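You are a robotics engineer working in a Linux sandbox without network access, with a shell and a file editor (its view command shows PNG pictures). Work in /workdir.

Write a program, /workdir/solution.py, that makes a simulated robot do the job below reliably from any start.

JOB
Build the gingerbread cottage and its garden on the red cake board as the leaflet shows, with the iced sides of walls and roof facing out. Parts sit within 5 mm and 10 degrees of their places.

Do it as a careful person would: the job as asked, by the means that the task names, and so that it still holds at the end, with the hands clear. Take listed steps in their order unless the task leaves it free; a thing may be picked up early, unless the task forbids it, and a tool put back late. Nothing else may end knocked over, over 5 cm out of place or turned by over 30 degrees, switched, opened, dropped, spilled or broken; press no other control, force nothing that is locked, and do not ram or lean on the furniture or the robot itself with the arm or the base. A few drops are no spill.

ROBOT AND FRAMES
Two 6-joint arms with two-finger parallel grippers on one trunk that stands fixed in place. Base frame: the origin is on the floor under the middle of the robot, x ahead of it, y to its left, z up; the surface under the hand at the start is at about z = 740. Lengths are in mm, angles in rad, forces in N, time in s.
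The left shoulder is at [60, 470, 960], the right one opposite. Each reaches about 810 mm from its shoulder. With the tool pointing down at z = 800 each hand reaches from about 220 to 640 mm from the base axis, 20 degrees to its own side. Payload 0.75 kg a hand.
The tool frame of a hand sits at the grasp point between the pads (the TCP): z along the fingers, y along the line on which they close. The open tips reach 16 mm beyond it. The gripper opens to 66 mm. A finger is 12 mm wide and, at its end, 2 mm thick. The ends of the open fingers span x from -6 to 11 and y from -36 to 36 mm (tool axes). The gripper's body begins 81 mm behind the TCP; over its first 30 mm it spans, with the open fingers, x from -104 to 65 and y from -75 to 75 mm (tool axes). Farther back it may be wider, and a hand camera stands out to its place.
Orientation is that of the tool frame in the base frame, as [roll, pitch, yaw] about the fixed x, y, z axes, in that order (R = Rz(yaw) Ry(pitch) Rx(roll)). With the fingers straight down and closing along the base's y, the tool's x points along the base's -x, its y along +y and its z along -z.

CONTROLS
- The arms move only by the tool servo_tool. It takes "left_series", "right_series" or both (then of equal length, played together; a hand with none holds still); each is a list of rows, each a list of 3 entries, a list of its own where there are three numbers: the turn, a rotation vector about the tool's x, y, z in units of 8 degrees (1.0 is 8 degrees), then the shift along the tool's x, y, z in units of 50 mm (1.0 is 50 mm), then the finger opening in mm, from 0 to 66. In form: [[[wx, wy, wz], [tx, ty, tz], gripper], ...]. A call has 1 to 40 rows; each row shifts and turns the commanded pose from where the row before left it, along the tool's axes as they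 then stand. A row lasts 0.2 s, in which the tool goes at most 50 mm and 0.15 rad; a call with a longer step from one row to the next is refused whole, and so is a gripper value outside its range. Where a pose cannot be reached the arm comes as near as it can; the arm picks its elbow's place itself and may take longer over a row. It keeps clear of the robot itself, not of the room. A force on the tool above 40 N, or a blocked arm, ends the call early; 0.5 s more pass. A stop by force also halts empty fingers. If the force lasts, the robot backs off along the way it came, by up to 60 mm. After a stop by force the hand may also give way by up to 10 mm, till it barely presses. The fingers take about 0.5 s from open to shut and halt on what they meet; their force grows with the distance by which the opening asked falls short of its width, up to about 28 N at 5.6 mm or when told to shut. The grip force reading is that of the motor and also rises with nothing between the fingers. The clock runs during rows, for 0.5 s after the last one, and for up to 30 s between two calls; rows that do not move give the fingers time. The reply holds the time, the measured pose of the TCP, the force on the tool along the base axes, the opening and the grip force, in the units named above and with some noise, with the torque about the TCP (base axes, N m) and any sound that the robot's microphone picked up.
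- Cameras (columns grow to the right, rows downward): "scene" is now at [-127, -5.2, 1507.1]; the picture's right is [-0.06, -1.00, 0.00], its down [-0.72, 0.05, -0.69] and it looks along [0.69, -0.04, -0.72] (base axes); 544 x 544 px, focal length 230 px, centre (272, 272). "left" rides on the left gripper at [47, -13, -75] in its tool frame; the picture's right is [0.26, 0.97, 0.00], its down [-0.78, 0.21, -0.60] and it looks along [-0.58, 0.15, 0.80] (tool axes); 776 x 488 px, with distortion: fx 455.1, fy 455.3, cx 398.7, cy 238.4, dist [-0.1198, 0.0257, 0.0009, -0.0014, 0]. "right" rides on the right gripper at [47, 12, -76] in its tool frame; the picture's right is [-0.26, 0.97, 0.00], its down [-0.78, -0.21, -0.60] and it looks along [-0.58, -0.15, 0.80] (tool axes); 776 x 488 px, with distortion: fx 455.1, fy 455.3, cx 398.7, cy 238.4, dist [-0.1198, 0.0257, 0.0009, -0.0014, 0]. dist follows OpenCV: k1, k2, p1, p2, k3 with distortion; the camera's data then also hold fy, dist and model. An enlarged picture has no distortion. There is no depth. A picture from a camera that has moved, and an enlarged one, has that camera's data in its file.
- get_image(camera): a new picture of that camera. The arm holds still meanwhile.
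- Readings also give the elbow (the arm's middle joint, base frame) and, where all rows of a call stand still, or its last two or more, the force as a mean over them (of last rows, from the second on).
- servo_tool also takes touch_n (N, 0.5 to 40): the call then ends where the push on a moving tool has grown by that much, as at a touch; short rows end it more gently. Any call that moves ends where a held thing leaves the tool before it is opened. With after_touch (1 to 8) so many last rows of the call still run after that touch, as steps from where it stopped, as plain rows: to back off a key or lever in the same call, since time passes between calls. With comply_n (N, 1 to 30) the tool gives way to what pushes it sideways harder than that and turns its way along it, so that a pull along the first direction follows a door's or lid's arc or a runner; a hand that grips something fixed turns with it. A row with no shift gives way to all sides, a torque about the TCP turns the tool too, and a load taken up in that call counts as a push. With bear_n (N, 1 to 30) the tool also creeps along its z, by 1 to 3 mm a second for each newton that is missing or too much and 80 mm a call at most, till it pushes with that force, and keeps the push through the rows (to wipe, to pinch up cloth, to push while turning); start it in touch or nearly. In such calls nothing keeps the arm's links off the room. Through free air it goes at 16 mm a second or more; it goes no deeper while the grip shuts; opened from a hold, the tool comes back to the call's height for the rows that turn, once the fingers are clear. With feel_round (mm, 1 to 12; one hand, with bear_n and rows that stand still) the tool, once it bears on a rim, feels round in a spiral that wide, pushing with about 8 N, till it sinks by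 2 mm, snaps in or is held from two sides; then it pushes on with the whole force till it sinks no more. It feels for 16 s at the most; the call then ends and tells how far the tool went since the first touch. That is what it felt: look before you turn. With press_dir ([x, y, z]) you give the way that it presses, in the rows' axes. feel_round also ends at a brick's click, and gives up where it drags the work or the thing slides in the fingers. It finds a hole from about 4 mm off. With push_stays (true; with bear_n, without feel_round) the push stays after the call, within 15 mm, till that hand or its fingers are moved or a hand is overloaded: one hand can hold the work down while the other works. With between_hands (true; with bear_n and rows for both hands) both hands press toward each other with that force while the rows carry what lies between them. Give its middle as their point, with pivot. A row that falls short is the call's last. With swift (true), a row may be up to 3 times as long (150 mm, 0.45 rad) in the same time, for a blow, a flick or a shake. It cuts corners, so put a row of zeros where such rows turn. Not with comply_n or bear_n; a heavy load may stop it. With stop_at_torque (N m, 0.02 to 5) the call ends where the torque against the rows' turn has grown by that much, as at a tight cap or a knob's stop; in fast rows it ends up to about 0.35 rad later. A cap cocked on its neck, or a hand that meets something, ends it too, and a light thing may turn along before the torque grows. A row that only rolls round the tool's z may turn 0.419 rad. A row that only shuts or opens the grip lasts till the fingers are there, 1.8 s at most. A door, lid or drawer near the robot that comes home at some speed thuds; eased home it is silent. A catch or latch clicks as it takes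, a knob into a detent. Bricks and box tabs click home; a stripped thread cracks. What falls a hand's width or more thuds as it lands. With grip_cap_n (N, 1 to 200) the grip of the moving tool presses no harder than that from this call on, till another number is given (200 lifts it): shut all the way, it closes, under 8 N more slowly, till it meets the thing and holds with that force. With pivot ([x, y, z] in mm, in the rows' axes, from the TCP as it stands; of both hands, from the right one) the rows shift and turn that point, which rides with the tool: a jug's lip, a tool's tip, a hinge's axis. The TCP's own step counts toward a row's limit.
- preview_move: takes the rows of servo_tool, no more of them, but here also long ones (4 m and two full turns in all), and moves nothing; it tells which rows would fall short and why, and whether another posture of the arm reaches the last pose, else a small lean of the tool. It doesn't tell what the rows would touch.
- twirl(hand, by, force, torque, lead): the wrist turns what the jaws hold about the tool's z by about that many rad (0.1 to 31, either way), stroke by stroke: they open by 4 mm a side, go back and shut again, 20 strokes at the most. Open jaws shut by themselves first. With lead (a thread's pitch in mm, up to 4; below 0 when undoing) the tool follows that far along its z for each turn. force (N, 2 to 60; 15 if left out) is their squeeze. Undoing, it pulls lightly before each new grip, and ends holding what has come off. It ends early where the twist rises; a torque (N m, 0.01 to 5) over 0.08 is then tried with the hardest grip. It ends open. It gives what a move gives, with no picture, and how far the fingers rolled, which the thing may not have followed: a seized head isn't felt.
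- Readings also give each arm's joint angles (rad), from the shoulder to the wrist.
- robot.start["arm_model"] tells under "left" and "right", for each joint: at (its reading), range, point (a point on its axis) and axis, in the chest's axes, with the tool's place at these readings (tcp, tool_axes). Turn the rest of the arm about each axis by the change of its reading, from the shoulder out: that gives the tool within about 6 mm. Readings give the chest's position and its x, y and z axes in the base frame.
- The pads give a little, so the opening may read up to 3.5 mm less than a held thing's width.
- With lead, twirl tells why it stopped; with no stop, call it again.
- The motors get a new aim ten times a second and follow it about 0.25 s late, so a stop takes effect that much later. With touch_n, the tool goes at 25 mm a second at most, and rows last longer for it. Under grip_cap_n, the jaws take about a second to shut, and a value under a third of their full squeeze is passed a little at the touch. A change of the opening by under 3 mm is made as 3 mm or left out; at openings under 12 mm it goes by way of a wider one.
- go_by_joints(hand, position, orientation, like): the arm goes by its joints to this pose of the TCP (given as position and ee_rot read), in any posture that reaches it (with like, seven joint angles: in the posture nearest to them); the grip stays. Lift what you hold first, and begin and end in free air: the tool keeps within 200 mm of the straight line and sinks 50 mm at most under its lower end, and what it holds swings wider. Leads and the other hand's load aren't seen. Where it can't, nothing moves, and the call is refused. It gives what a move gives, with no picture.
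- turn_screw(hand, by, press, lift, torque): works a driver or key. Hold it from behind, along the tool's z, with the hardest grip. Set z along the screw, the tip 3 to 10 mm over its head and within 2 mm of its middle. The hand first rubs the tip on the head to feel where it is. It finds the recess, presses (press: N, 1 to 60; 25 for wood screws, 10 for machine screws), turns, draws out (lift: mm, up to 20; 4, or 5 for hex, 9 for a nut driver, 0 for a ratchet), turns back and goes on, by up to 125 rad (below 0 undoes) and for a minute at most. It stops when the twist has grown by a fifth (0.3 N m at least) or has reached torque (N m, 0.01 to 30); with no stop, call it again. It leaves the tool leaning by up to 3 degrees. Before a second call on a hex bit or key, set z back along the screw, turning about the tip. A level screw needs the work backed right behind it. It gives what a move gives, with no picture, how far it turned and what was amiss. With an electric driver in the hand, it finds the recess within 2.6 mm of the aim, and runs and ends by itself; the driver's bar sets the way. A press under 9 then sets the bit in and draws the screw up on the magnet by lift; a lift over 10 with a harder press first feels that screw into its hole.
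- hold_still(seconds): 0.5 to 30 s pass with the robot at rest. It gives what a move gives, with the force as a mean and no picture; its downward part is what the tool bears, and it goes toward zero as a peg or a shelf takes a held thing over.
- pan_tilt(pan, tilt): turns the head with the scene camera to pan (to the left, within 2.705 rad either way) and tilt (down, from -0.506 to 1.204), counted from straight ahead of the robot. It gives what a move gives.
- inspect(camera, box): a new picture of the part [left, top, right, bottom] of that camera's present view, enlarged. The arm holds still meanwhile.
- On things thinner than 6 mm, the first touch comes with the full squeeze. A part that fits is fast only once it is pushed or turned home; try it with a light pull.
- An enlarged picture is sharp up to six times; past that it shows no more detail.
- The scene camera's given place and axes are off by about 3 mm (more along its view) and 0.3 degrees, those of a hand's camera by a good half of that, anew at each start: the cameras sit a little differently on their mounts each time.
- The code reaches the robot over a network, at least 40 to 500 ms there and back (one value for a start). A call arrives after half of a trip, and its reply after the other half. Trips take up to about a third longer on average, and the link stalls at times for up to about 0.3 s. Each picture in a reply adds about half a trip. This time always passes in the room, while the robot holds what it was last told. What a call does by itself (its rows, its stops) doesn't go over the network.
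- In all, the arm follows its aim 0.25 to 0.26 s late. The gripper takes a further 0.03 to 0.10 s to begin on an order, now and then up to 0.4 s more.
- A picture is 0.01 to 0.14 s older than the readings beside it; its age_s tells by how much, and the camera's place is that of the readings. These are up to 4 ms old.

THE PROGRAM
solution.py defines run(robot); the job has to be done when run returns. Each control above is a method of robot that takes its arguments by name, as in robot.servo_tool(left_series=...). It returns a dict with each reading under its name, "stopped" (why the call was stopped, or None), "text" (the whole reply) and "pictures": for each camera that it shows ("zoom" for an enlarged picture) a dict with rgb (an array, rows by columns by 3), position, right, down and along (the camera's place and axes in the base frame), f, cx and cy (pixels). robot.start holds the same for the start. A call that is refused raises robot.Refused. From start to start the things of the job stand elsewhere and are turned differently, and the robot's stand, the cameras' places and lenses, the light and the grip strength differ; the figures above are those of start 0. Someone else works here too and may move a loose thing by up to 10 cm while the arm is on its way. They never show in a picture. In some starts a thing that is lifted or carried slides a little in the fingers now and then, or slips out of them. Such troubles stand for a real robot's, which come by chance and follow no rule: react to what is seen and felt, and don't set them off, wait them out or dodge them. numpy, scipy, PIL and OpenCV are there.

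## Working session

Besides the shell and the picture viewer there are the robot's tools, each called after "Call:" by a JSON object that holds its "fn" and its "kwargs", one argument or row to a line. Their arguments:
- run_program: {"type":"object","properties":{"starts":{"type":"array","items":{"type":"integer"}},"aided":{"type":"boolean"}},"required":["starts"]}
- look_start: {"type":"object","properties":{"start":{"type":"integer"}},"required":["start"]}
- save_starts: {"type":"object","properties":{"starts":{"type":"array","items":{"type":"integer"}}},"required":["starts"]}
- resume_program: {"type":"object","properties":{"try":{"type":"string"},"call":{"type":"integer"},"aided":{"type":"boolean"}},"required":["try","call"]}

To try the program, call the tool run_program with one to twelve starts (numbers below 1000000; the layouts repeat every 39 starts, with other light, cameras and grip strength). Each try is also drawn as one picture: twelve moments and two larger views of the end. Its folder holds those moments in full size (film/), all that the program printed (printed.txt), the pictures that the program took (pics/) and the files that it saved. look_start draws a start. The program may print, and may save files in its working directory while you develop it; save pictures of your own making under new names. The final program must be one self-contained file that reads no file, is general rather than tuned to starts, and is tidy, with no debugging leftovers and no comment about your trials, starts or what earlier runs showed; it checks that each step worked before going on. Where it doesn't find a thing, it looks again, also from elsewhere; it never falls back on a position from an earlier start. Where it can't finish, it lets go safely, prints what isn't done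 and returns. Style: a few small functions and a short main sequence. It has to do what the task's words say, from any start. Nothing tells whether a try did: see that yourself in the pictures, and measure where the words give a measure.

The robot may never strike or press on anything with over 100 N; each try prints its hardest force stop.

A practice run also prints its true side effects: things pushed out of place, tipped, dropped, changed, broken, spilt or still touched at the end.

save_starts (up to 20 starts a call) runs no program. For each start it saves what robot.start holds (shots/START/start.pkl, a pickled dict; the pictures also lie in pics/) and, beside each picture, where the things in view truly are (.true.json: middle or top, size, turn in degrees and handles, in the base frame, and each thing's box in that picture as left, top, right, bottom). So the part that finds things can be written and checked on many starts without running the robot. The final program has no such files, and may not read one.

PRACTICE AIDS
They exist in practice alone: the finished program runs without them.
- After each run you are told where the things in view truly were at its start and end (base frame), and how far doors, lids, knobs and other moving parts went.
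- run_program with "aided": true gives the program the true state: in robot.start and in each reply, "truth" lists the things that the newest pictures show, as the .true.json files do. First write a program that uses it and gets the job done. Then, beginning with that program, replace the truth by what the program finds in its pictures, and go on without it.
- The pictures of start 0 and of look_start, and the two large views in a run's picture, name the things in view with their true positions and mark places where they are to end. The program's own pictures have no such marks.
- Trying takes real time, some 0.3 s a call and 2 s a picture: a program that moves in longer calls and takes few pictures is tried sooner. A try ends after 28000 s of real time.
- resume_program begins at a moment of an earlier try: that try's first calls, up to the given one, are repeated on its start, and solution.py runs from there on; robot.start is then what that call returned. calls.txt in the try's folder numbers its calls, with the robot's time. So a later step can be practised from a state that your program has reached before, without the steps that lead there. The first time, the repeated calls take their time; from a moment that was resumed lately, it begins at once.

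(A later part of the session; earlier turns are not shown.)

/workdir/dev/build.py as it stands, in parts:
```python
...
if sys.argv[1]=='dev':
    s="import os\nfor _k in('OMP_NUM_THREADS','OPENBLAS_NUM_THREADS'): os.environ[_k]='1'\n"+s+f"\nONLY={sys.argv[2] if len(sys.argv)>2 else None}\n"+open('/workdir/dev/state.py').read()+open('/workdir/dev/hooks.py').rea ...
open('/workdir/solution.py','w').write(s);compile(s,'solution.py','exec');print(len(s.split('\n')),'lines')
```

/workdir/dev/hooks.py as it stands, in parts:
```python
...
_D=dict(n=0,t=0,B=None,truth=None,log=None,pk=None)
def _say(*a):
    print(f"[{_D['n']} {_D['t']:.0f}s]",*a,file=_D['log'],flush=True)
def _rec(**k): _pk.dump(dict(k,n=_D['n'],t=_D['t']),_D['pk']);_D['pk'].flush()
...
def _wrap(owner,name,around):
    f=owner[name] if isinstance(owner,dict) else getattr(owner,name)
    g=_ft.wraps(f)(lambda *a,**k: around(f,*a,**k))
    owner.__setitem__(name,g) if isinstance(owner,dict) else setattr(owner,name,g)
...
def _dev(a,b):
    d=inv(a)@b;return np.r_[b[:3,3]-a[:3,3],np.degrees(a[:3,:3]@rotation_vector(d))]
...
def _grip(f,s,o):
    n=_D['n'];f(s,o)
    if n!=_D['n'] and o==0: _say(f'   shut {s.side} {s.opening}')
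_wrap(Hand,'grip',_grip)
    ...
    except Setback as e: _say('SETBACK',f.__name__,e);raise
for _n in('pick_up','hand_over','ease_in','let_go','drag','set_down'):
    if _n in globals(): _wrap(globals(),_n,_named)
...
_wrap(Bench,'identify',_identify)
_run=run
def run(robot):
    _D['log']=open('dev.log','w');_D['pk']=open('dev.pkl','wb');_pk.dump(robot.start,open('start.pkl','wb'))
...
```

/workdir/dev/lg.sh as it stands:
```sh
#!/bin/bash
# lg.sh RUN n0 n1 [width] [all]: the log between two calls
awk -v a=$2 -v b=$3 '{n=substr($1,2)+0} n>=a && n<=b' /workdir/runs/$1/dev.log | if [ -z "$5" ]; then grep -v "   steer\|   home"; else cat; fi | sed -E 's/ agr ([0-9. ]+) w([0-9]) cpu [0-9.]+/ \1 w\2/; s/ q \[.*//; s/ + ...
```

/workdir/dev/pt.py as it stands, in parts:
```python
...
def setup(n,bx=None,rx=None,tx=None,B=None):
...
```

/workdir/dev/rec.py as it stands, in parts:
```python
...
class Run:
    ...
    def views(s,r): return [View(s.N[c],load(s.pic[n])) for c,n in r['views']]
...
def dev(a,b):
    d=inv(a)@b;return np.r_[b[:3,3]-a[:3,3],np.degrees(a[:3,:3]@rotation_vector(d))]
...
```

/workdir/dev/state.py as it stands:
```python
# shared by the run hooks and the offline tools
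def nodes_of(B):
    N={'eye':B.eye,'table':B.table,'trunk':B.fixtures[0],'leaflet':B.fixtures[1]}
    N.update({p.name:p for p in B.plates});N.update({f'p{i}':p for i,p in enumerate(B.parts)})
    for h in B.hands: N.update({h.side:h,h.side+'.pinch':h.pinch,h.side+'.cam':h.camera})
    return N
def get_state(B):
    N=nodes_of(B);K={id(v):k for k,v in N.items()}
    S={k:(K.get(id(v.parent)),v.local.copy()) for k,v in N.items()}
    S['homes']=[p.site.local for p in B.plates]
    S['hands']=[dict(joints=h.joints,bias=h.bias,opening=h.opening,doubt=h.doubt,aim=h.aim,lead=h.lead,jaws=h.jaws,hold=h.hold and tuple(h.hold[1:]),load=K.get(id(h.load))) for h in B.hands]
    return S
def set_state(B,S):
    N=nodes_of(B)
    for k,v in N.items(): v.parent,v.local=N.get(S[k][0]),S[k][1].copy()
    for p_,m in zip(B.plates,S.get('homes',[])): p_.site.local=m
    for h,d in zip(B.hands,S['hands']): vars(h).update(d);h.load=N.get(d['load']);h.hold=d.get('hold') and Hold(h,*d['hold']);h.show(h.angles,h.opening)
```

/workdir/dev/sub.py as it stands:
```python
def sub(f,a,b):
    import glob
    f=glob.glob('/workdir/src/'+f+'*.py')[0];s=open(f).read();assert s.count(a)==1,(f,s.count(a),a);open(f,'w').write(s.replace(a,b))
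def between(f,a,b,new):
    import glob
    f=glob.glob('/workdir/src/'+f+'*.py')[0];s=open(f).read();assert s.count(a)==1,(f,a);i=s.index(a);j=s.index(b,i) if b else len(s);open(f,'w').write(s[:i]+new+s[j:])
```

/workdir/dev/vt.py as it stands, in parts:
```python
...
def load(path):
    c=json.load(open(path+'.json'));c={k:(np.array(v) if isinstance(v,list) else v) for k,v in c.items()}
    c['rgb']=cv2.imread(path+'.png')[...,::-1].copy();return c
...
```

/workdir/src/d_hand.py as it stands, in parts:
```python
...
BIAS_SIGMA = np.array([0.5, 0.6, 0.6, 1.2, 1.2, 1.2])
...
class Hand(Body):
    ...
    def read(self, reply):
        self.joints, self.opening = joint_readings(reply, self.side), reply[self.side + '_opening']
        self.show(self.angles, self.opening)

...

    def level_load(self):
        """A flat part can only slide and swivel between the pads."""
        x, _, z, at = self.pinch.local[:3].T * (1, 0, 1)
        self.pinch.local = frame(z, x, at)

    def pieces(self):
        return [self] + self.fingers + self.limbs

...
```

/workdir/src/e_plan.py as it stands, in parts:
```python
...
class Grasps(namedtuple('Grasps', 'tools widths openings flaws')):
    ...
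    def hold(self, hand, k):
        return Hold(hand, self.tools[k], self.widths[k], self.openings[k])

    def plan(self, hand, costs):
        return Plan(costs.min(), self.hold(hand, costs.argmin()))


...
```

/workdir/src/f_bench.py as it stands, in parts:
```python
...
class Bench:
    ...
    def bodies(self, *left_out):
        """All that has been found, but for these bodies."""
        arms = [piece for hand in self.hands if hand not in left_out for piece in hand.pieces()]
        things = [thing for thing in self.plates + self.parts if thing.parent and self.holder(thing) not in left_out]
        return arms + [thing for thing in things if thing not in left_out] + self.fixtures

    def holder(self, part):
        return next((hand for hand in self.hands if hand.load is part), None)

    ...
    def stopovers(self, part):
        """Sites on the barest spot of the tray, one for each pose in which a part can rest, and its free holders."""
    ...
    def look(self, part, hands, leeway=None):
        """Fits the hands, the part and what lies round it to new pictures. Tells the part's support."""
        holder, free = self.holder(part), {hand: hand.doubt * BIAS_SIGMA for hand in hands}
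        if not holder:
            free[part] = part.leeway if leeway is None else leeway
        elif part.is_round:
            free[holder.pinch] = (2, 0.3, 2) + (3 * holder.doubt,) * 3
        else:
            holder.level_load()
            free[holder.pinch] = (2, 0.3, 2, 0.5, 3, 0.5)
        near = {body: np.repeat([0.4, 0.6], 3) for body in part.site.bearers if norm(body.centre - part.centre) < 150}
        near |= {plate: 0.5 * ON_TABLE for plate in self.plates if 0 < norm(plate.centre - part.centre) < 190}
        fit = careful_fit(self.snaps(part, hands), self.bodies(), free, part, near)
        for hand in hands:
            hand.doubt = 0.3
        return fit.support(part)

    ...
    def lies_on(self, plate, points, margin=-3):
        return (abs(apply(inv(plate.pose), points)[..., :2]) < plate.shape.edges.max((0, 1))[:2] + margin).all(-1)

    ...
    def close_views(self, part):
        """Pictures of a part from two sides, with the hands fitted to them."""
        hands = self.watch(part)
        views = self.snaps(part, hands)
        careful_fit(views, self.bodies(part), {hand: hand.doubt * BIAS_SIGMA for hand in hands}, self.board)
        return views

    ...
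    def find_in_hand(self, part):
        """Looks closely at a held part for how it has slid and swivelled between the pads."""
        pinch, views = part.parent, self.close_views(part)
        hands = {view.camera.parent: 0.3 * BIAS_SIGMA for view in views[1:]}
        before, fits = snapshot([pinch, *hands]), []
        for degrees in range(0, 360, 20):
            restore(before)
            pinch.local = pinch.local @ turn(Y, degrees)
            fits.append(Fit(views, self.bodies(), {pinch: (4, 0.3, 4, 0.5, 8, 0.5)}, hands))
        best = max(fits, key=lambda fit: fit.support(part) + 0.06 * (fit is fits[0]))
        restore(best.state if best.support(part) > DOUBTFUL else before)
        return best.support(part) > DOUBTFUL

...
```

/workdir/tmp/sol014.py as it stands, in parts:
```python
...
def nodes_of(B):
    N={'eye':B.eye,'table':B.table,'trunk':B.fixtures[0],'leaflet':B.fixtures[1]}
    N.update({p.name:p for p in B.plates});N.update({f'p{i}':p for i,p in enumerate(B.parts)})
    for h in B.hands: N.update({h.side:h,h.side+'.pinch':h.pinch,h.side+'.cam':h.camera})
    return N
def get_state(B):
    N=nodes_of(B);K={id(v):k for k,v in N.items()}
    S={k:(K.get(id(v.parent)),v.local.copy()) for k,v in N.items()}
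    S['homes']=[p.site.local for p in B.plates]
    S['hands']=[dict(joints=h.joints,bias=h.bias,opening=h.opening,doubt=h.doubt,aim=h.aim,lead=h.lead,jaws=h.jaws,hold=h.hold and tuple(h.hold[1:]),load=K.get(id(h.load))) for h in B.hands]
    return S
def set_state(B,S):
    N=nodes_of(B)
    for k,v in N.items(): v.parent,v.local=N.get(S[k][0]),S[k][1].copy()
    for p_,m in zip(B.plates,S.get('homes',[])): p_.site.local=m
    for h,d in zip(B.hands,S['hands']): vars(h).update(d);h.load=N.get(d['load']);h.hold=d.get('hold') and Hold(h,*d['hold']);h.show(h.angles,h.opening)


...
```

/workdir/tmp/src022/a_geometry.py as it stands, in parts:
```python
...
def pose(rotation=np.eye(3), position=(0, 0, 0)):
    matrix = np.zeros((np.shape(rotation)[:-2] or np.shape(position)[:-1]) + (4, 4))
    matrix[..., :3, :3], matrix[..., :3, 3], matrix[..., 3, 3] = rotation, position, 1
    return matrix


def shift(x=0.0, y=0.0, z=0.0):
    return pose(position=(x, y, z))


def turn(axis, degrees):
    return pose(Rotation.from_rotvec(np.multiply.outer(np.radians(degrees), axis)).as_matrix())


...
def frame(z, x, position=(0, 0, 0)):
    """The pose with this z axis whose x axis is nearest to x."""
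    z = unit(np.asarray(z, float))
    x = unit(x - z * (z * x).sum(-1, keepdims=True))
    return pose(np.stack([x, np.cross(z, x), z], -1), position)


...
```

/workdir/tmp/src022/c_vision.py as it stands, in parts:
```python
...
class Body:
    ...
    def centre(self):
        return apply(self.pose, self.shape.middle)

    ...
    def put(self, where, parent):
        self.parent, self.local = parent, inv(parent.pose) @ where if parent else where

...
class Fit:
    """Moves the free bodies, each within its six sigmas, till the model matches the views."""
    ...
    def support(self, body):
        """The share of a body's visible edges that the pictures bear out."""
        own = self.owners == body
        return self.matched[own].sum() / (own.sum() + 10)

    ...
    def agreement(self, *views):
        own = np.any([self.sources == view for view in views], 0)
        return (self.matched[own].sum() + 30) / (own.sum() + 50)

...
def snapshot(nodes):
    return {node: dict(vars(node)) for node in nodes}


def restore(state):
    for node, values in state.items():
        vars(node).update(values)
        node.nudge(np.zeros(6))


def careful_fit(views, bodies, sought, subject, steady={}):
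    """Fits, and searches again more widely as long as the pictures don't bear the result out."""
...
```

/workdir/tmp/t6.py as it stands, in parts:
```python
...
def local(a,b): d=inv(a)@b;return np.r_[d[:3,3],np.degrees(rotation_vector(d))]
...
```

```bash
cd /workdir; cat > tmp/id3.py <<'EOF'
import sys;sys.path.insert(0,'/workdir/dev')
argv=sys.argv;sys.argv=argv[:1]
from rec import *
import time
R=Run(argv[1]);ims=[];labs=[]
for n in argv[2:]:
  for doubt in (1,2):
    r=[x for x in R.fits if x['n']==int(n) and x.get('what')=='identify'][0]
    set_state(R.B,r['pre']);V=R.views(r);B=R.B;part=R.N[r['subject']]
    for q in B.parts:
        if q is not part and q.parent is not None and q.parent.name=='pinch': q.parent=None
    t=time.time();hands=[v.camera.parent for v in V[1:]];print(n,doubt,[(h.side,h.doubt,np.degrees(h.bias)) for h in hands])
    f=careful_fit(V,B.bodies(part),{h:doubt*BIAS_SIGMA for h in hands},B.board)
    print('  ',[(h.side,np.degrees(h.bias)) for h in hands],[round(f.agreement(v),2) for v in V])
    pinch=part.parent;H={h:0.3*BIAS_SIGMA for h in hands};before=snapshot([pinch,*H]);p0=pinch.local
    fits=[]
    for d in range(0,360,20):
        restore(before)
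        pinch.local=pinch.local@turn(Y,d)
        fits.append(Fit(V,B.bodies(),{pinch:(6,.3,6,.5,8,.5)},H))
    print('  ',' '.join(f'{f.support(part):.2f}' for f in fits))
    best=max(fits,key=lambda f:f.support(part)+0.06*(f is fits[0]));restore(best.state)
    c=min(r['truth'],key=lambda t:norm(np.array(t['centre'])-part.centre))
    print('   moved',dev(p0,pinch.local),'est-true',part.centre-c['centre'],'tilt',c['tilt'],'%.1f'%np.degrees(np.arccos(part.pose[2,2])),c['name'],'cpu %.1f'%(time.time()-t))
EOF
timeout 280 python tmp/id3.py 022_start40 1411 695 190;  dev/lg.sh 022_start40 1380 1412 230 | head -40
```

```text
1411 1 [('left', 1, array([-0.3,  1.7, -3.5, -1.9,  4.2, -1.6])), ('right', np.float64(0.4695264556972262), array([ 1.3, -0.1,  0.2, -3.2, -0.3, -3.1]))]
   [('left', array([-0.8,  1.2, -2. , -1.8,  4.1, -2.7])), ('right', array([ 1.1,  0.1,  0. , -2.9, -0.2, -3.6]))] [np.float64(0.4), np.float64(0.67), np.float64(0.38)]
   0.27 0.25 0.15 0.12 0.11 0.12 0.09 0.09 0.19 0.16 0.15 0.14 0.15 0.10 0.13 0.15 0.20 0.25
   moved [-1.2  0.2  1.3 -0.6  0.5  0.9] est-true [15.4  0.5 -1.2] tilt 50 50.7 gingerbread roof panel cpu 9.6
1411 2 [('left', 1, array([-0.3,  1.7, -3.5, -1.9,  4.2, -1.6])), ('right', np.float64(0.4695264556972262), array([ 1.3, -0.1,  0.2, -3.2, -0.3, -3.1]))]
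   [('left', array([-0.8,  1.2, -2. , -1.8,  4.1, -2.7])), ('right', array([ 1.1,  0.1,  0. , -2.9, -0.2, -3.7]))] [np.float64(0.39), np.float64(0.68), np.float64(0.38)]
   0.27 0.27 0.16 0.19 0.11 0.11 0.10 0.08 0.20 0.14 0.20 0.14 0.13 0.07 0.12 0.15 0.21 0.27
   moved [-1.4  0.1  2.   0.3  0.   1. ] est-true [15.5  0.5 -1. ] tilt 50 50.3 gingerbread roof panel cpu 9.4
695 1 [('left', 1, array([-0.4,  1.5, -3.1, -1.8,  4.5, -2.4])), ('right', 0.3, array([ 1.4,  0.8, -0.9, -2.9,  0.4, -3.1]))]
   [('left', array([-0.5,  2. , -3.6, -1.3,  4.3, -2.3])), ('right', array([ 1.4,  0.5, -0.5, -3. ,  0.2, -3. ]))] [np.float64(0.59), np.float64(0.69), np.float64(0.75)]
   0.30 0.29 0.20 0.22 0.15 0.16 0.15 0.24 0.20 0.28 0.12 0.11 0.18 0.17 0.19 0.18 0.20 0.28
   moved [-0.2  0.6 -2.7  0.1 -1.  -0.2] est-true [10.1  2.4 -2.4] tilt 27 26.6 gingerbread side wall cpu 7.0
695 2 [('left', 1, array([-0.4,  1.5, -3.1, -1.8,  4.5, -2.4])), ('right', 0.3, array([ 1.4,  0.8, -0.9, -2.9,  0.4, -3.1]))]
   [('left', array([-0.5,  2.2, -4.1, -1.4,  4.6, -1.9])), ('right', array([ 1.4,  0.5, -0.4, -3. ,  0.2, -3. ]))] [np.float64(0.63), np.float64(0.68), np.float64(0.75)]
   0.34 0.28 0.29 0.23 0.15 0.14 0.15 0.19 0.16 0.09 0.16 0.12 0.14 0.12 0.20 0.18 0.17 0.27
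   moved [-0.8  0.3 -3.9 -0.  -3.2  0.3] est-true [10.5  3.1 -0.7] tilt 27 25.9 gingerbread side wall cpu 7.3
190 1 [('left', 1, array([-0.7,  2.4, -4.1, -4.1,  4.5, -0. ])), ('right', np.float64(0.4627300203820486), array([ 1.2,  0.3, -0. , -3. ,  0.3, -2.7]))]
   [('left', array([-0.3,  2.3, -4.4, -4.9,  3.4,  1. ])), ('right', array([ 1.3,  0.3,  0.1, -3.1,  0.3, -2.6]))] [np.float64(0.89), np.float64(0.87), np.float64(0.88)]
   0.49 0.52 0.16 0.22 0.17 0.16 0.14 0.15 0.13 0.32 0.32 0.19 0.19 0.19 0.22 0.22 0.15 0.23
   moved [ 0.5 -0.1 -0.6 -0.   2.8 -0.4] est-true [-0.8 -1.   0. ] tilt 5 2.9 lollipop cpu 6.4
190 2 [('left', 1, array([-0.7,  2.4, -4.1, -4.1,  4.5, -0. ])), ('right', np.float64(0.4627300203820486), array([ 1.2,  0.3, -0. , -3. ,  0.3, -2.7]))]
   [('left', array([-0.3,  2.3, -4.5, -5. ,  3.4,  1.1])), ('right', array([ 1.3,  0.3,  0.1, -3.1,  0.3, -2.6]))] [np.float64(0.89), np.float64(0.87), np.float64(0.88)]
   0.51 0.51 0.13 0.22 0.19 0.19 0.17 0.16 0.12 0.31 0.32 0.21 0.19 0.22 0.22 0.20 0.12 0.24
   moved [ 0.5 -0.  -0.6 -0.   2.8 -0.4] est-true [-0.7 -1.   0. ] tilt 5 2.9 lollipop cpu 6.4
1380 fit roof panel sup 0.27 0.58 0.67 0.47 w1 moved [-0.9 0.5 -1.1 0.9 0.6 1. ] left [1. 0.8 -1.2 -0.4 0.4 0.2] right [-0.4 -0.6 -0. -0.2 0.1 1. ] right.pinch [0.1 0.4 0.6 -0.4 -1.2 0.2] est-true [14.9 -0.3 -1.2] tilt 51
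1380 misfit h 21.6 max 23.8 aside 2.3
1385 fit roof panel sup 0.29 0.58 0.69 0.47 w1 moved [0.5 -0.5 -0.1 -0.5 0.3 -0.5] left [0.1 0.1 -0.7 -0.1 0.1 0. ] right [0.9 -0.3 0.2 -0.1 -0.1 -0.1] right.pinch [-0.2 0.4 0.2 -0.1 0.5 0.5] est-true [15.6 -0.5 -1.8] tilt 52
1385 misfit h 16.1 max 17.0 aside 1.8
1389 fit roof panel sup 0.32 0.60 0.70 0.47 w1 moved [-1.3 0. -0.2 -0.2 0.2 -0.5] left [0.1 0.3 -0.1 -0. -0. -0. ] right [-0.8 0.4 0.1 -0.1 0.1 0.2] right.pinch [-0.1 0.4 0.2 0.2 0.1 0.7] est-true [14.9 -0.2 -1.1] tilt 52
1389 misfit h 16.3 max 17.8 aside 1.5
1393 fit roof panel sup 0.30 0.60 0.68 0.47 w1 moved [-0.8 -0.6 0.1 0.1 0.2 -0.4] left [-0.1 0. 0. -0. 0. 0. ] right [-0.4 -0.1 0.3 -0.1 -0. 0. ] right.pinch [0.1 0.4 -0.1 -0. -0.1 0.5] est-true [14.6 -0.3 -1. ] tilt 52
1393 misfit h 15.8 max 16.6 aside 1.2
1393 misfit h 15.8 max 16.6 aside 1.2
1397 fit roof panel sup 0.34 0.52 0.64 0.45 w1 moved [-0.1 -1.5 0.5 -0.6 -0.6 -1.5] left [-1.1 -1.3 0. 0.3 -0.3 -0. ] right [0.4 0.4 -0.5 0.3 -0.1 -0.7] right.pinch [0.2 0.6 -0.6 0.7 0.9 0.4] est-true [14.5 -0.2 -0.2] tilt 51
1397 misfit h 6.7 max 8.6 aside 2.6
1401 fit roof panel sup 0.31 0.48 0.58 0.45 w1 moved [-0.8 -1.6 1.8 -1.4 -1.1 -1. ] left [-0.8 -0.4 0.5 0.1 -0.2 -0. ] right [-0.3 -0.1 0.2 0.1 -0.1 0. ] right.pinch [0.1 0.6 -0.6 1.4 1.6 0.4] est-true [15. -0.6 -0.7] tilt 52
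1401 misfit h 5.7 max 8.2 aside 3.0
1405 fit roof panel sup 0.28 0.43 0.54 0.45 w1 moved [-0.8 -2.1 4.1 -1.9 -1.4 0.2] left [-0.1 0.1 0.2 -0. -0.1 -0. ] right [-0.1 -0. 0.8 -0.1 -0.2 0.3] right.pinch [0.8 0.9 -2.7 1. 1.9 -0.4] est-true [14.4 -0.5 -0.1] tilt 52
1405 misfit h 6.3 max 8.1 aside 3.5
1407 SETBACK ease_in the roof panel has caught on its way in
1407 SETBACK the roof panel has caught on its way in
1408 travel left to [410.8 13.3 924. ] z [-2. -9. -4.] left [1.2 -1.1 -3.4 0.1 0.2 -0.4]
1411 fit board sup 0.74 0.34 0.63 0.36 w1 moved [0. 0. 0. -0. 0. -0.] left [-0.9 6.3 -4.1 0.3 -0.1 0. ] right [0.7 0.1 -1.2 0.2 0. 0.1] 
1411 identify roof panel False at [493.4 -141.5 866.8] tilt 50 on pinch cpu 13.1 est-true [15.4 -0.5 0.8] tilt 50 gingerbread roof panel
1411 SETBACK the roof panel is not to be found
1412 travel left to [379.5 141. 966.4] z [-2. -10. 1.] left [-3.6 -2.6 0.2 0.2 0.1 -0.6]
```

```bash
cd /workdir; dev/lg.sh 022_start40 1270 1380 230 | grep -v misfit | cut -c1-250 | head -50
```

```text
1273 fit roof panel sup 0.48 0.73 0.67 w1 moved [-0.3 0. 0.2 -1.6 0. -1.2] left [-0.4 0. 0.4 0.1 -0.2 -0.1] left.pinch [-0.2 0.7 -0.4 -1.2 0.9 1.4] est-true [-1. -0.6 -0.5] tilt 34
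1273 relaxed (0.5,)
1273 relaxed (1.5,)
1273 plan roof panel left cost 8.9 pad [-27.7 -0.7 72. ] w 6.0 -> pad [-57.3 -2.9 48.7] cpu 34.8
1274 travel right to [300. -470. 1010.] z [-0. -0. -10.] left [-2.2 4. -2.5 1.6 1.2 1.5]
1274 hand_over roof panel
1275 travel left to [393.1 -26. 885.5] z [-3. -5. -8.] left [0.8 3.3 -6.3 0.2 0.9 0.1]
1277 fit roof panel sup 0.82 0.88 0.78 w1 moved [-0. 0.4 -0.9 0.4 -0.4 0.7] left [0.4 0.8 -1.1 -0.1 0.4 -0.5] left.pinch [-0.3 -0.8 0.2 -1.2 -0.3 -0.8] est-true [-1.1 -0.7 -0.2] tilt 54
1279 travel right to [316.1 -31.7 875.6] z [8. 1. -6.] left [1.3 1.7 0.7 -0.2 -0.5 0.3]
1282 fit roof panel sup 0.85 0.91 0.68 0.67 w1 moved [-0.1 -0.2 0.2 0.7 -0.7 1. ] right [-1.2 2.7 1.2 0.8 -0.1 -0.2] left [0. 0.1 0.2 -0. 0.1 -0. ] left.pinch [-0.2 -0.8 0.2 -1.2 -0.1 -0.7] est-true [-1. -0.6 -0.5] tilt 54
1288 fit roof panel sup 0.86 0.90 0.72 0.65 w1 moved [-0.1 0. 0.1 0.7 -0.7 0.9] right [0.1 0.2 0.5 0.1 -0. -0.1] left [0. 0. -0.1 0. 0.1 0. ] left.pinch [-0. -0.8 -0.1 -1.2 0. -0.6] est-true [-1.1 -0.9 0.3] tilt 54
1293 fit roof panel sup 0.87 0.89 0.71 0.66 w1 moved [0. -0.1 -0.4 0.7 -0.8 1. ] right [0.3 -0.2 -0.5 0. 0. 0. ] left [0.2 0.1 -0.2 -0. 0. 0. ] left.pinch [-0. -0.7 0.3 -1.3 -0. -0.7] est-true [-0.1 -1.1 -0.2] tilt 54
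1297 fit roof panel sup 0.87 0.89 0.72 0.67 w1 moved [0.2 0.1 0.1 0.7 -0.9 0.9] right [0.2 0. -0.3 -0. -0. 0. ] left [0.2 -0.1 -0.1 0. -0.1 -0.1] left.pinch [0.1 -0.7 -0.2 -1.3 -0. -0.7] est-true [0. -1. -0.4] tilt 54
1304 fit roof panel sup 0.85 0.88 0.72 0.71 w1 moved [-0.1 0. -0.1 0.8 -0.6 0.9] right [0.2 0.1 0.2 0. 0. -0. ] left [0.1 0. -0.1 -0.1 0.1 0. ] left.pinch [0. -0.7 -0. -1.3 0.1 -0.7] est-true [-0. -1.2 -0.9] tilt 54
1306 shut right 14.8
1306 let_go left
1310 fit roof panel sup 0.66 0.75 0.68 w1 moved [0.6 -0.1 -3.2 -0. 2.1 0.2] right [-0.4 0.1 -0.5 0.4 -0.2 -0.4] right.pinch [1.1 1. 0.6 -2.1 0.9 -0.5] est-true [1.7 -1.5 -1. ] tilt 54
1310 relaxed (1.5,)
1310 plan roof panel right cost 0.7 pad [-56.3 -3.2 50. ] w 15.5 cpu 5.2
1311 travel left to [300. 470. 1010.] z [-0. -0. -10.] left [5.6 4.2 1.4 -1.4 -0.6 -0.6]
1311 ease_in roof panel right site
1312 travel right to [434.6 -146.8 882.7] z [0. 4. -9.] left [-4.7 0.6 -1.4 -0.6 0.7 0.1]
1314 travel left to [468.2 3.8 1010. ] z [-2. -9. -4.] left [-23. -9.9 3.6 2. 1.6 -2.3]
1317 fit roof panel sup 0.61 0.68 0.77 0.63 w1 moved [0.5 0.1 -3.3 0.8 2.8 2. ] left [-0.5 -1. -0.8 0.9 0.3 1. ] right [2. -2.5 2.7 -0.2 -0.9 -0.2] right.pinch [0.8 1.6 3.1 -4.3 -1. -0.3] est-true [2.1 0.4 -1.9] tilt 50
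1325 fit roof panel sup 0.54 0.66 0.68 0.60 w1 moved [-1.5 2.2 -4. -0.1 3.9 2.1] left [-0.3 0.1 0.4 0. -0.2 -0.1] right [0. -0.1 0. 0.1 0. -0.1] right.pinch [-0.1 1.4 0.1 -4.5 0.1 -0.4] est-true [2. 0.2 -2.1] tilt 51
1332 fit roof panel sup 0.55 0.64 0.70 0.60 w1 moved [-1.4 2.1 -4.4 -0.2 4. 2.2] left [0.1 0.1 -0.1 -0. 0.1 -0. ] right [0.1 -0.1 -0.3 -0. 0.1 -0.1] right.pinch [0. 1.4 -0. -4.5 0.2 -0.4] est-true [2.5 -0.6 -3. ] tilt 50
1336 fit roof panel sup 0.60 0.61 0.64 0.57 w1 moved [-2.1 1.7 -3. -0.6 3.3 1.5] left [-1.2 -1. 0.1 0.2 -0.1 0.1] right [-0.2 0.4 -0. 0.1 -0. -0.6] right.pinch [0.2 1.9 -0.5 -3.8 0.7 -0.5] est-true [1.8 -0.9 -1.9] tilt 50
1340 fit roof panel sup 0.60 0.55 0.59 0.56 w1 moved [-3.1 1.6 -1.7 -0.8 2.5 1.2] left [-1.2 0.8 3.1 0.3 -0.3 -0.2] right [-1.2 0.2 0.8 -0. -0. -0. ] right.pinch [-0.1 1.9 -0. -2.8 0.8 -0.1] est-true [1. -0.3 -1.7] tilt 51
1344 fit roof panel sup 0.54 0.51 0.54 0.56 w1 moved [-2.4 0.1 -0.7 -1.1 1.4 0.4] left [-0.8 1. 2.1 0.2 -0. -0.1] right [-0.2 -0.2 0.6 -0. -0.1 -0.1] right.pinch [0.1 2.2 -0.2 -1.6 1.1 0.1] est-true [1.1 0.1 -2. ] tilt 52
1352 fit roof panel sup 0.50 0.60 0.65 0.58 w1 moved [-0.7 0.9 -2.7 -0.2 1.5 1.2] left [2.9 -1. -3. -0.5 0.5 0.3] right [0.9 -0.9 -0.5 0.1 0.1 0.8] right.pinch [-0.3 1.5 0.9 -1.4 0.2 0.4] est-true [2.7 -0.5 -3.3] tilt 51
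1356 fit roof panel sup 0.50 0.59 0.66 0.60 w1 moved [-1.6 0.1 -1.3 0.1 1.4 0.2] left [0.6 -0.1 -0.9 -0.1 0.2 0. ] right [0.1 -0.3 0. 0.1 0.1 -0. ] right.pinch [-0.2 1.6 0. -1.2 -0.1 0.4] est-true [3.3 0.2 -2.7] tilt 51
1359 fit roof panel sup 0.49 0.60 0.66 0.59 w1 moved [-1.3 0.3 -1.7 -0. 1.3 0.2] left [0.3 -0.1 -0.2 0. 0.1 0. ] right [0.1 -0.1 0. 0.1 0. 0.1] right.pinch [0. 1.4 0.4 -1.2 0.2 0.5] est-true [3.6 -0.7 -4. ] tilt 51
1363 fit roof panel sup 0.48 0.62 0.66 0.56 w1 moved [-1.6 0.1 -1. -0.4 0.9 0.1] left [-0.4 -0.3 -0.1 0. -0.1 -0. ] right [0.4 0.8 -0.9 0. -0.1 -0.3] right.pinch [0.3 1.9 -1. -1. 0.4 0.1] est-true [3.5 0.2 -3.2] tilt 51
1367 fit roof panel sup 0.47 0.60 0.66 0.53 w1 moved [-2.6 -0.3 -0.1 -0.3 1.1 -0.4] left [-0.8 -0.3 0.4 0.1 -0.1 -0.1] right [-0.1 0. 0.5 0.2 0.1 -0.3] right.pinch [-0.3 2.4 -0.4 -0.8 0.5 0.6] est-true [3. -0.8 -3.2] tilt 51
1371 fit roof panel sup 0.36 0.58 0.66 0.44 w1 moved [-0. -0.1 -0.3 0.1 -0.6 -0.4] left [0.8 0.8 1. -0.1 0.1 -0.1] right [0.4 0.7 -0.9 -0.1 -0.4 0.5] right.pinch [0.4 0.5 -0.2 0.6 -0.2 0.6] est-true [14. -1.4 0.1] tilt 50
1380 fit roof panel sup 0.27 0.58 0.67 0.47 w1 moved [-0.9 0.5 -1.1 0.9 0.6 1. ] left [1. 0.8 -1.2 -0.4 0.4 0.2] right [-0.4 -0.6 -0. -0.2 0.1 1. ] right.pinch [0.1 0.4 0.6 -0.4 -1.2 0.2] est-true [14.9 -0.3 -1.2] tilt 51
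```

```bash
cd /workdir; cat > tmp/ed.py <<'EOF'
import sys;sys.path.insert(0,'/workdir/dev')
from sub import *
between('d','    def level_load(','    def pieces(','''    def looseness(self):
        """The sigmas by which the load may move between the pads. A flat one only slides and swivels, so it is levelled."""
        if self.load.is_round:
            return np.array([2, 0.3, 2] + [3 * self.doubt] * 3)
        x, _, z, at = self.pinch.local[:3].T * (1, 0, 1)
        self.pinch.local = frame(z, x, at)
        return np.array([2, 0.3, 2, 0.5, 3, 0.5])

''')
between('f','''        if not holder:
            free[part] = part.leeway''','        near = {body','''        if holder:
            free[holder.pinch] = holder.looseness()
        else:
            free[part] = part.leeway if leeway is None else leeway
''')
sub('f','''        pinch, views = part.parent, self.close_views(part)
''','''        pinch, sigmas, views = part.parent, 2.5 * self.holder(part).looseness(), self.close_views(part)
''')
sub('f','for degrees in range(0, 360, 20):','for degrees in range(0, 360, 15):')
sub('f','{pinch: (4, 0.3, 4, 0.5, 8, 0.5)}, hands','{pinch: sigmas}, hands')
EOF
python tmp/ed.py
python - <<'EOF'
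s=open('/workdir/dev/hooks.py').read()
s=s.replace("if n!=_D['n'] and o==0:","if n!=_D['n'] and o<3:")
s=s.replace("_run=run\n","""def _fih(f,s,part):
    t=_tm.process_time();p0=part.parent.local;r=f(s,part);K={id(v):k for k,v in nodes_of(s).items()};tr=''
    if _D['truth']:
        c=min(_D['truth'],key=lambda t:norm(np.array(t['centre'])-part.centre));tr=f"est-true {part.centre-c['centre']} tilt {c['tilt']} {c['name']}"
    _rec(kind='fit',what='identify',spot=part.centre,former=None,pre=_D['pre'],post=get_state(s),views=[(K[id(v.camera)],v.n) for v in _D['views']],subject=K[id(part)],truth=_D['truth'],support=0,ok=r)
    _say(f'in hand {part.name} {r} pinch {_dev(p0,part.parent.local)} cpu {_tm.process_time()-t:.1f}',tr);return r
_wrap(Bench,'find_in_hand',_fih)
_run=run
""")
s=s.replace("'drag','set_down')","'drag','set_down','stir')")
open('/workdir/dev/hooks.py','w').write(s)
EOF
cat dev/pt.py; cat dev/fake.py | head -60
```

```text
import sys;sys.path.insert(0,'/workdir/dev')
from lib import *
np.set_printoptions(precision=2,suppress=True,linewidth=200)
use(globals(),'abcdefg')
class R:
    Refused=KeyError
    def __init__(s,n): s.start=pickle.load(open(f'/workdir/shots/{n}/start.pkl','rb'))
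LAY=pickle.load(open('/workdir/dev/layouts.pkl','rb'))
def setup(n,bx=None,rx=None,tx=None,B=None):
    B=B or Bench(R(n));L=LAY[n];b=L['board'].copy();b[:2,3]=np.round((b[:2,3]-[35,15])/50)*50+[35,15]
    B.fixtures[1].local=b.copy();r=L['rack'].copy();t=L['tray'].copy()
    if bx: b[0,3]=min(b[0,3],bx)
    if rx: r[0,3]=min(r[0,3],rx)
    if tx: t[0,3]=min(t[0,3],tx)
    for p_,m in zip(B.plates,(b,r,t)): p_.put(m,B.table);p_.site.local=m
    def place(part,t):
        part.put(shift(*t['centre'])@turn(Z,t['yaw'])@turn(Y,t['tilt'])@shift(*-part.shape.middle),B.table)
    lol=[t for t in L['truth'] if 'lolli' in t['name']];gum=[t for t in L['truth'] if 'gum' in t['name']]
    for part,t in zip([p_ for p_ in B.parts if 'lolli' in p_.name],lol): place(part,t)
    for part,t in zip([p_ for p_ in B.parts if 'gum' in p_.name],gum): place(part,t)
    return B
def report(B,part):
    try: plan,site=B.plan(part,part.site)
    except Setback:
        return 'XX'
        pk=min(access(h,part.pose@part.turns,part.grasps,LIFT*Z,P.obstacles).min() for h in B.hands);e=min(v.min() for v in P.endings.values())
        return 'XX('+'p'*bool(pk==np.inf)+'e'*bool(e==np.inf)+')'
    return plan.hold.hand.side[0]+('>' if plan.taker else '')+(f'S{np.degrees(np.arccos(site.pose[2,2].clip(-1,1))):.0f}:' if site is not part.site else '')+f'{plan.cost:.1f}'
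if __name__=='__main__':
    lim=eval(sys.argv[2])
    for n in eval(sys.argv[1]):
        t0=time.time();B=setup(n,*lim);o=[]
        for part in B.parts:
            if part.parent: o.append(part.name.split()[0][:4]+':'+report(B,part))
            part.put(part.site.pose,B.board)
        print(n,B.board.pose[:2,3],' '.join(o),f'{time.time()-t0:.0f}s',flush=True)
# a kinematic stand-in for the robot, to catch plain bugs: fake.py START
import sys;sys.path.insert(0,'/workdir/dev')
from lib import *
import pt
n=int(sys.argv[1]);os.makedirs('/workdir/tmp/fake',exist_ok=True);os.chdir('/workdir/tmp/fake')
from pt import *
class Fake:
    Refused=ZeroDivisionError
    def __init__(s,n):
        s.start=R(n).start;s.W=setup(n);s.t=0;rng=np.random.default_rng(n)
        s.cmd={h.side:tool_pose(h.side,h.joints) for h in s.W.hands}
        for h in s.W.hands: h.nudge(rng.normal(size=6)*[.7,.7,.7,2,2,2])
        for part in s.W.parts:
            if not part.parent: part.put(s.W.tray.pose@shift(rng.uniform(-130,-90),rng.uniform(-100,100)),s.W.tray)
    def reply(s):
        r=dict(stopped=None,text='',t=s.t,pictures={})
        for h in s.W.hands: r[h.side+'_joint angles']=np.insert(h.joints.round(3),2,0);r[h.side+'_opening']=h.opening;r[h.side+'_position']=tool_pose(h.side,h.joints)[:3,3]
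        return r
    def servo_tool(s,**k):
        for h in s.W.hands:
            for w,t,g in k.get(h.side+'_series',[]):
                assert norm(w)*8<=8.59 and norm(t)<=1,(w,t)
                s.cmd[h.side]=s.cmd[h.side]@pose(Rotation.from_rotvec(np.radians(8)*np.array(w)).as_matrix(),np.array(t)*50);s.t+=.2
                q=joints_for(h.side,s.cmd[h.side]);rr=norm((apply(s.cmd[h.side],-HAND*Z)-SHOULDER[h.side])[:2]);b=np.array([4.2,max(0.026*rr,8),5.8,2,1,5])/1000;h.joints=h.joints.clip(q-b,q+b)
                if g==0 and not h.load:
                    for part in s.W.parts+s.W.plates:
                        if part.shape.radius>150 and h.opening<30: continue
                        c=apply(inv(h.pose)@part.pose,part.shape.cloud)-PAD;c=c[(abs(c[:,0])<5)&(abs(c[:,2])<5)&(abs(c[:,1])<h.opening/2-5*(part in s.W.plates))]
                        if len(c): h.load=part;h.opening=part.grasps.widths[0] if part in s.W.plates else np.ptp(c[:,1]);part.put(part.pose,h);break
                    else: h.opening=0
                elif g:
                    if h.load and h.load.parent is h: h.load.put(h.load.pose,s.W.table if h.load in s.W.plates else s.W.board)
                    h.load=None;h.opening=g
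                h.show(h.angles,h.opening)
        s.t+=.7;return s.reply()
    def inspect(s,camera,box):
        cam={'scene':s.W.eye,'left':s.W.hands[0].camera,'right':s.W.hands[1].camera}[camera];z=cam.whole.size[0]/(box[2]-box[0]);cx,cy=(cam.whole.centre-box[:2])*z
        pic=dict(rgb=cam.whole.rgb,f=cam.whole.focal*z,cx=cx,cy=cy);keys,col,_=View(cam,pic).render(s.W.bodies(),1);pic['rgb']=cv2.GaussianBlur(col[keys&0xFFFF],(0,0),.8).astype(np.uint8)
        return dict(stopped=None,text='',pictures={'zoom':pic})
ns={};exec(compile(open('/workdir/solution.py').read(),'solution.py','exec'),ns);ns['run'](Fake(n))
```

```bash
cd /workdir/dev; cat > pt2.py <<'EOF'
from pt import *
def rep(B,part,site):
    orig=B.plan;lv=[]
    def pl(p_,s,least=2.5): lv.append(least);return orig(p_,s,least)
    B.plan=pl
    try: plan,to=B.plan(part,site)
    except Setback: return 'XX'
    finally: del B.plan
    return plan.hold.hand.side[0]+(f'S{np.degrees(np.arccos(to.pose[2,2].clip(-1,1))):.0f}:' if to is not site else '')+f'{plan.cost:.1f}w{plan.hold.width:.0f}'+(f'@{lv[-1]}' if lv[-1]<2.5 else '')
for n in eval(sys.argv[1]):
    t0=time.time();o=[]
    B=setup(n);goal=shift(min(445-B.board.pose[0,3],0))@B.board.pose;ways=np.linspace(0,(goal-B.board.pose)[:3,3],10)
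    for i,part in enumerate(B.parts):
        if part.parent is B.table and not B.lies_on(B.tray,part.centre) and B.lies_on(B.board,part.centre-ways,part.shape.radius+5).any():
            o.append(f'clear{i}:'+rep(B,part,B.stopovers(part)[0]))
    B=setup(n,445)
    for part in B.parts[:11]: part.put(part.site.pose,B.board)
    for part in B.parts[11:13]:
        if part.parent: o.append(f'lol{part.centre.round()}:'+rep(B,part,part.site))
        part.put(part.site.pose,B.board)
    print(n,' '.join(o),f'{time.time()-t0:.0f}s',flush=True)
EOF
export OMP_NUM_THREADS=1; (timeout 560 python pt2.py "range(0,39,2)" > ../tmp/o1.txt 2>&1 &  timeout 560 python pt2.py "range(1,39,2)" > ../tmp/o2.txt 2>&1; wait); cat ../tmp/o1.txt ../tmp/o2.txt | sort -n
```

```text
0 clear11:r0.9w21 lol[ 432. -262.  756.]:r0.9w21 lol[ 720. -409.  759.]:rS81:1.0w21 18s
1 clear11:r6.5w5 lol[ 478. -243.  748.]:rS81:6.5w5 lol[ 372. -416.  754.]:r1.0w21 25s
2 lol[ 503. -302.  759.]:r0.6w21 lol[ 496. -375.  759.]:r0.6w21 12s
3 lol[ 458. -283.  759.]:r1.4w21 lol[ 334. -370.  757.]:rS81:2.1w21 20s
4 lol[ 379. -327.  759.]:rS81:6.7w5 lol[ 604. -455.  759.]:r0.6w21 21s
5  3s
6 lol[ 466. -374.  759.]:r0.6w21 lol[ 583. -451.  759.]:r0.9w21 11s
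7 clear11:r1.4w21 lol[ 550. -206.  771.]:r0.5w21 lol[ 539. -315.  759.]:r0.8w21 15s
8 lol[ 565. -232.  759.]:r1.2w21 lol[ 413. -303.  760.]:r0.7w21 10s
9 lol[ 437. -146.  759.]:r7.4w5 lol[ 578. -212.  771.]:r0.5w21 19s
10 lol[ 572. -115.  754.]:rS81:7.0w5 lol[ 597. -270.  759.]:r0.8w21 16s
11 lol[ 272. -409.  754.]:rS81:7.4w5@1.5 lol[ 555. -497.  759.]:r0.6w21 34s
12 lol[ 406. -172.  759.]:r0.7w21 lol[ 542. -369.  759.]:r0.7w21 11s
13 lol[ 461. -296.  759.]:r0.7w21 lol[ 397. -429.  759.]:r1.0w21 12s
14 lol[ 496. -219.  757.]:r1.1w21 lol[ 466. -455.  753.]:rS81:6.5w5 17s
15 clear11:r0.8w21 lol[ 399. -257.  754.]:r0.8w21 lol[ 580. -449.  759.]:r0.8w21 14s
16 lol[ 419. -360.  759.]:rS81:2.2w21 lol[ 395. -536.  759.]:r0.9w21 16s
17 clear11:r0.8w21 lol[ 363. -261.  757.]:r0.8w21 lol[ 537. -360.  759.]:r0.7w21 13s
18 lol[ 435. -325.  759.]:r0.9w21 lol[ 398. -405.  759.]:r0.8w21 11s
19 lol[ 326. -257.  759.]:r0.8w21 lol[ 323. -417.  759.]:r0.9w21 11s
20 lol[ 456. -150.  759.]:r1.2w21 lol[ 323. -284.  759.]:r0.7w21 10s
21 lol[ 452. -164.  759.]:r2.1w21 lol[ 528. -215.  759.]:r6.9w5 18s
22 lol[ 354. -263.  757.]:rS81:1.0w21 lol[ 409. -483.  759.]:rS81:6.6w5 28s
23 lol[ 551. -281.  759.]:r0.6w21 lol[ 470. -477.  759.]:r0.5w21 11s
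24 lol[ 484. -283.  783.]:r0.5w21 lol[ 610. -424.  759.]:r0.6w21 13s
25 lol[ 393. -335.  761.]:r1.1w21 lol[ 495. -476.  759.]:r1.8w21 8s
26 lol[ 527. -189.  759.]:r0.6w21 lol[ 659. -361.  758.]:r0.6w21 10s
27 lol[ 422. -118.  754.]:r1.5w21 lol[ 500. -277.  759.]:r0.9w21 11s
28 clear11:r0.8w21 lol[ 278. -155.  747.]:r1.5w21 lol[ 533. -302.  759.]:r1.4w21 11s
29 clear15:rS92:1.7w18 lol[ 437. -284.  760.]:rS81:6.5w5 lol[ 549. -397.  759.]:r0.7w21 45s
30 clear11:r1.5w21 lol[ 503. -257.  771.]:r0.5w21 lol[ 569. -394.  759.]:r0.6w21 17s
31 lol[ 490. -368.  759.]:r0.9w21 lol[ 581. -447.  759.]:r0.8w21 11s
32 lol[ 484. -192.  759.]:r1.2w21 lol[ 541. -294.  759.]:r0.6w21 10s
33 lol[ 518. -301.  759.]:r1.1w21 lol[ 412. -477.  759.]:r0.5w21 13s
34 clear11:r6.8w5 clear15:r0.9w18 lol[ 595. -254.  753.]:rS81:6.8w5 lol[ 494. -494.  754.]:r0.8w21 30s
35 lol[ 405. -297.  759.]:r0.8w21 lol[ 442. -452.  759.]:r0.8w21 12s
36 clear11:r0.8w21 lol[ 394. -313.  757.]:r0.6w21 lol[ 555. -411.  759.]:r0.6w21 13s
37 lol[ 333. -294.  758.]:r0.7w21 lol[ 435. -438.  759.]:r0.6w21 12s
38 clear11:r6.8w5 lol[399. -92. 747.]:rS81:6.7w5 lol[ 402. -295.  759.]:r0.9w21 24s
```

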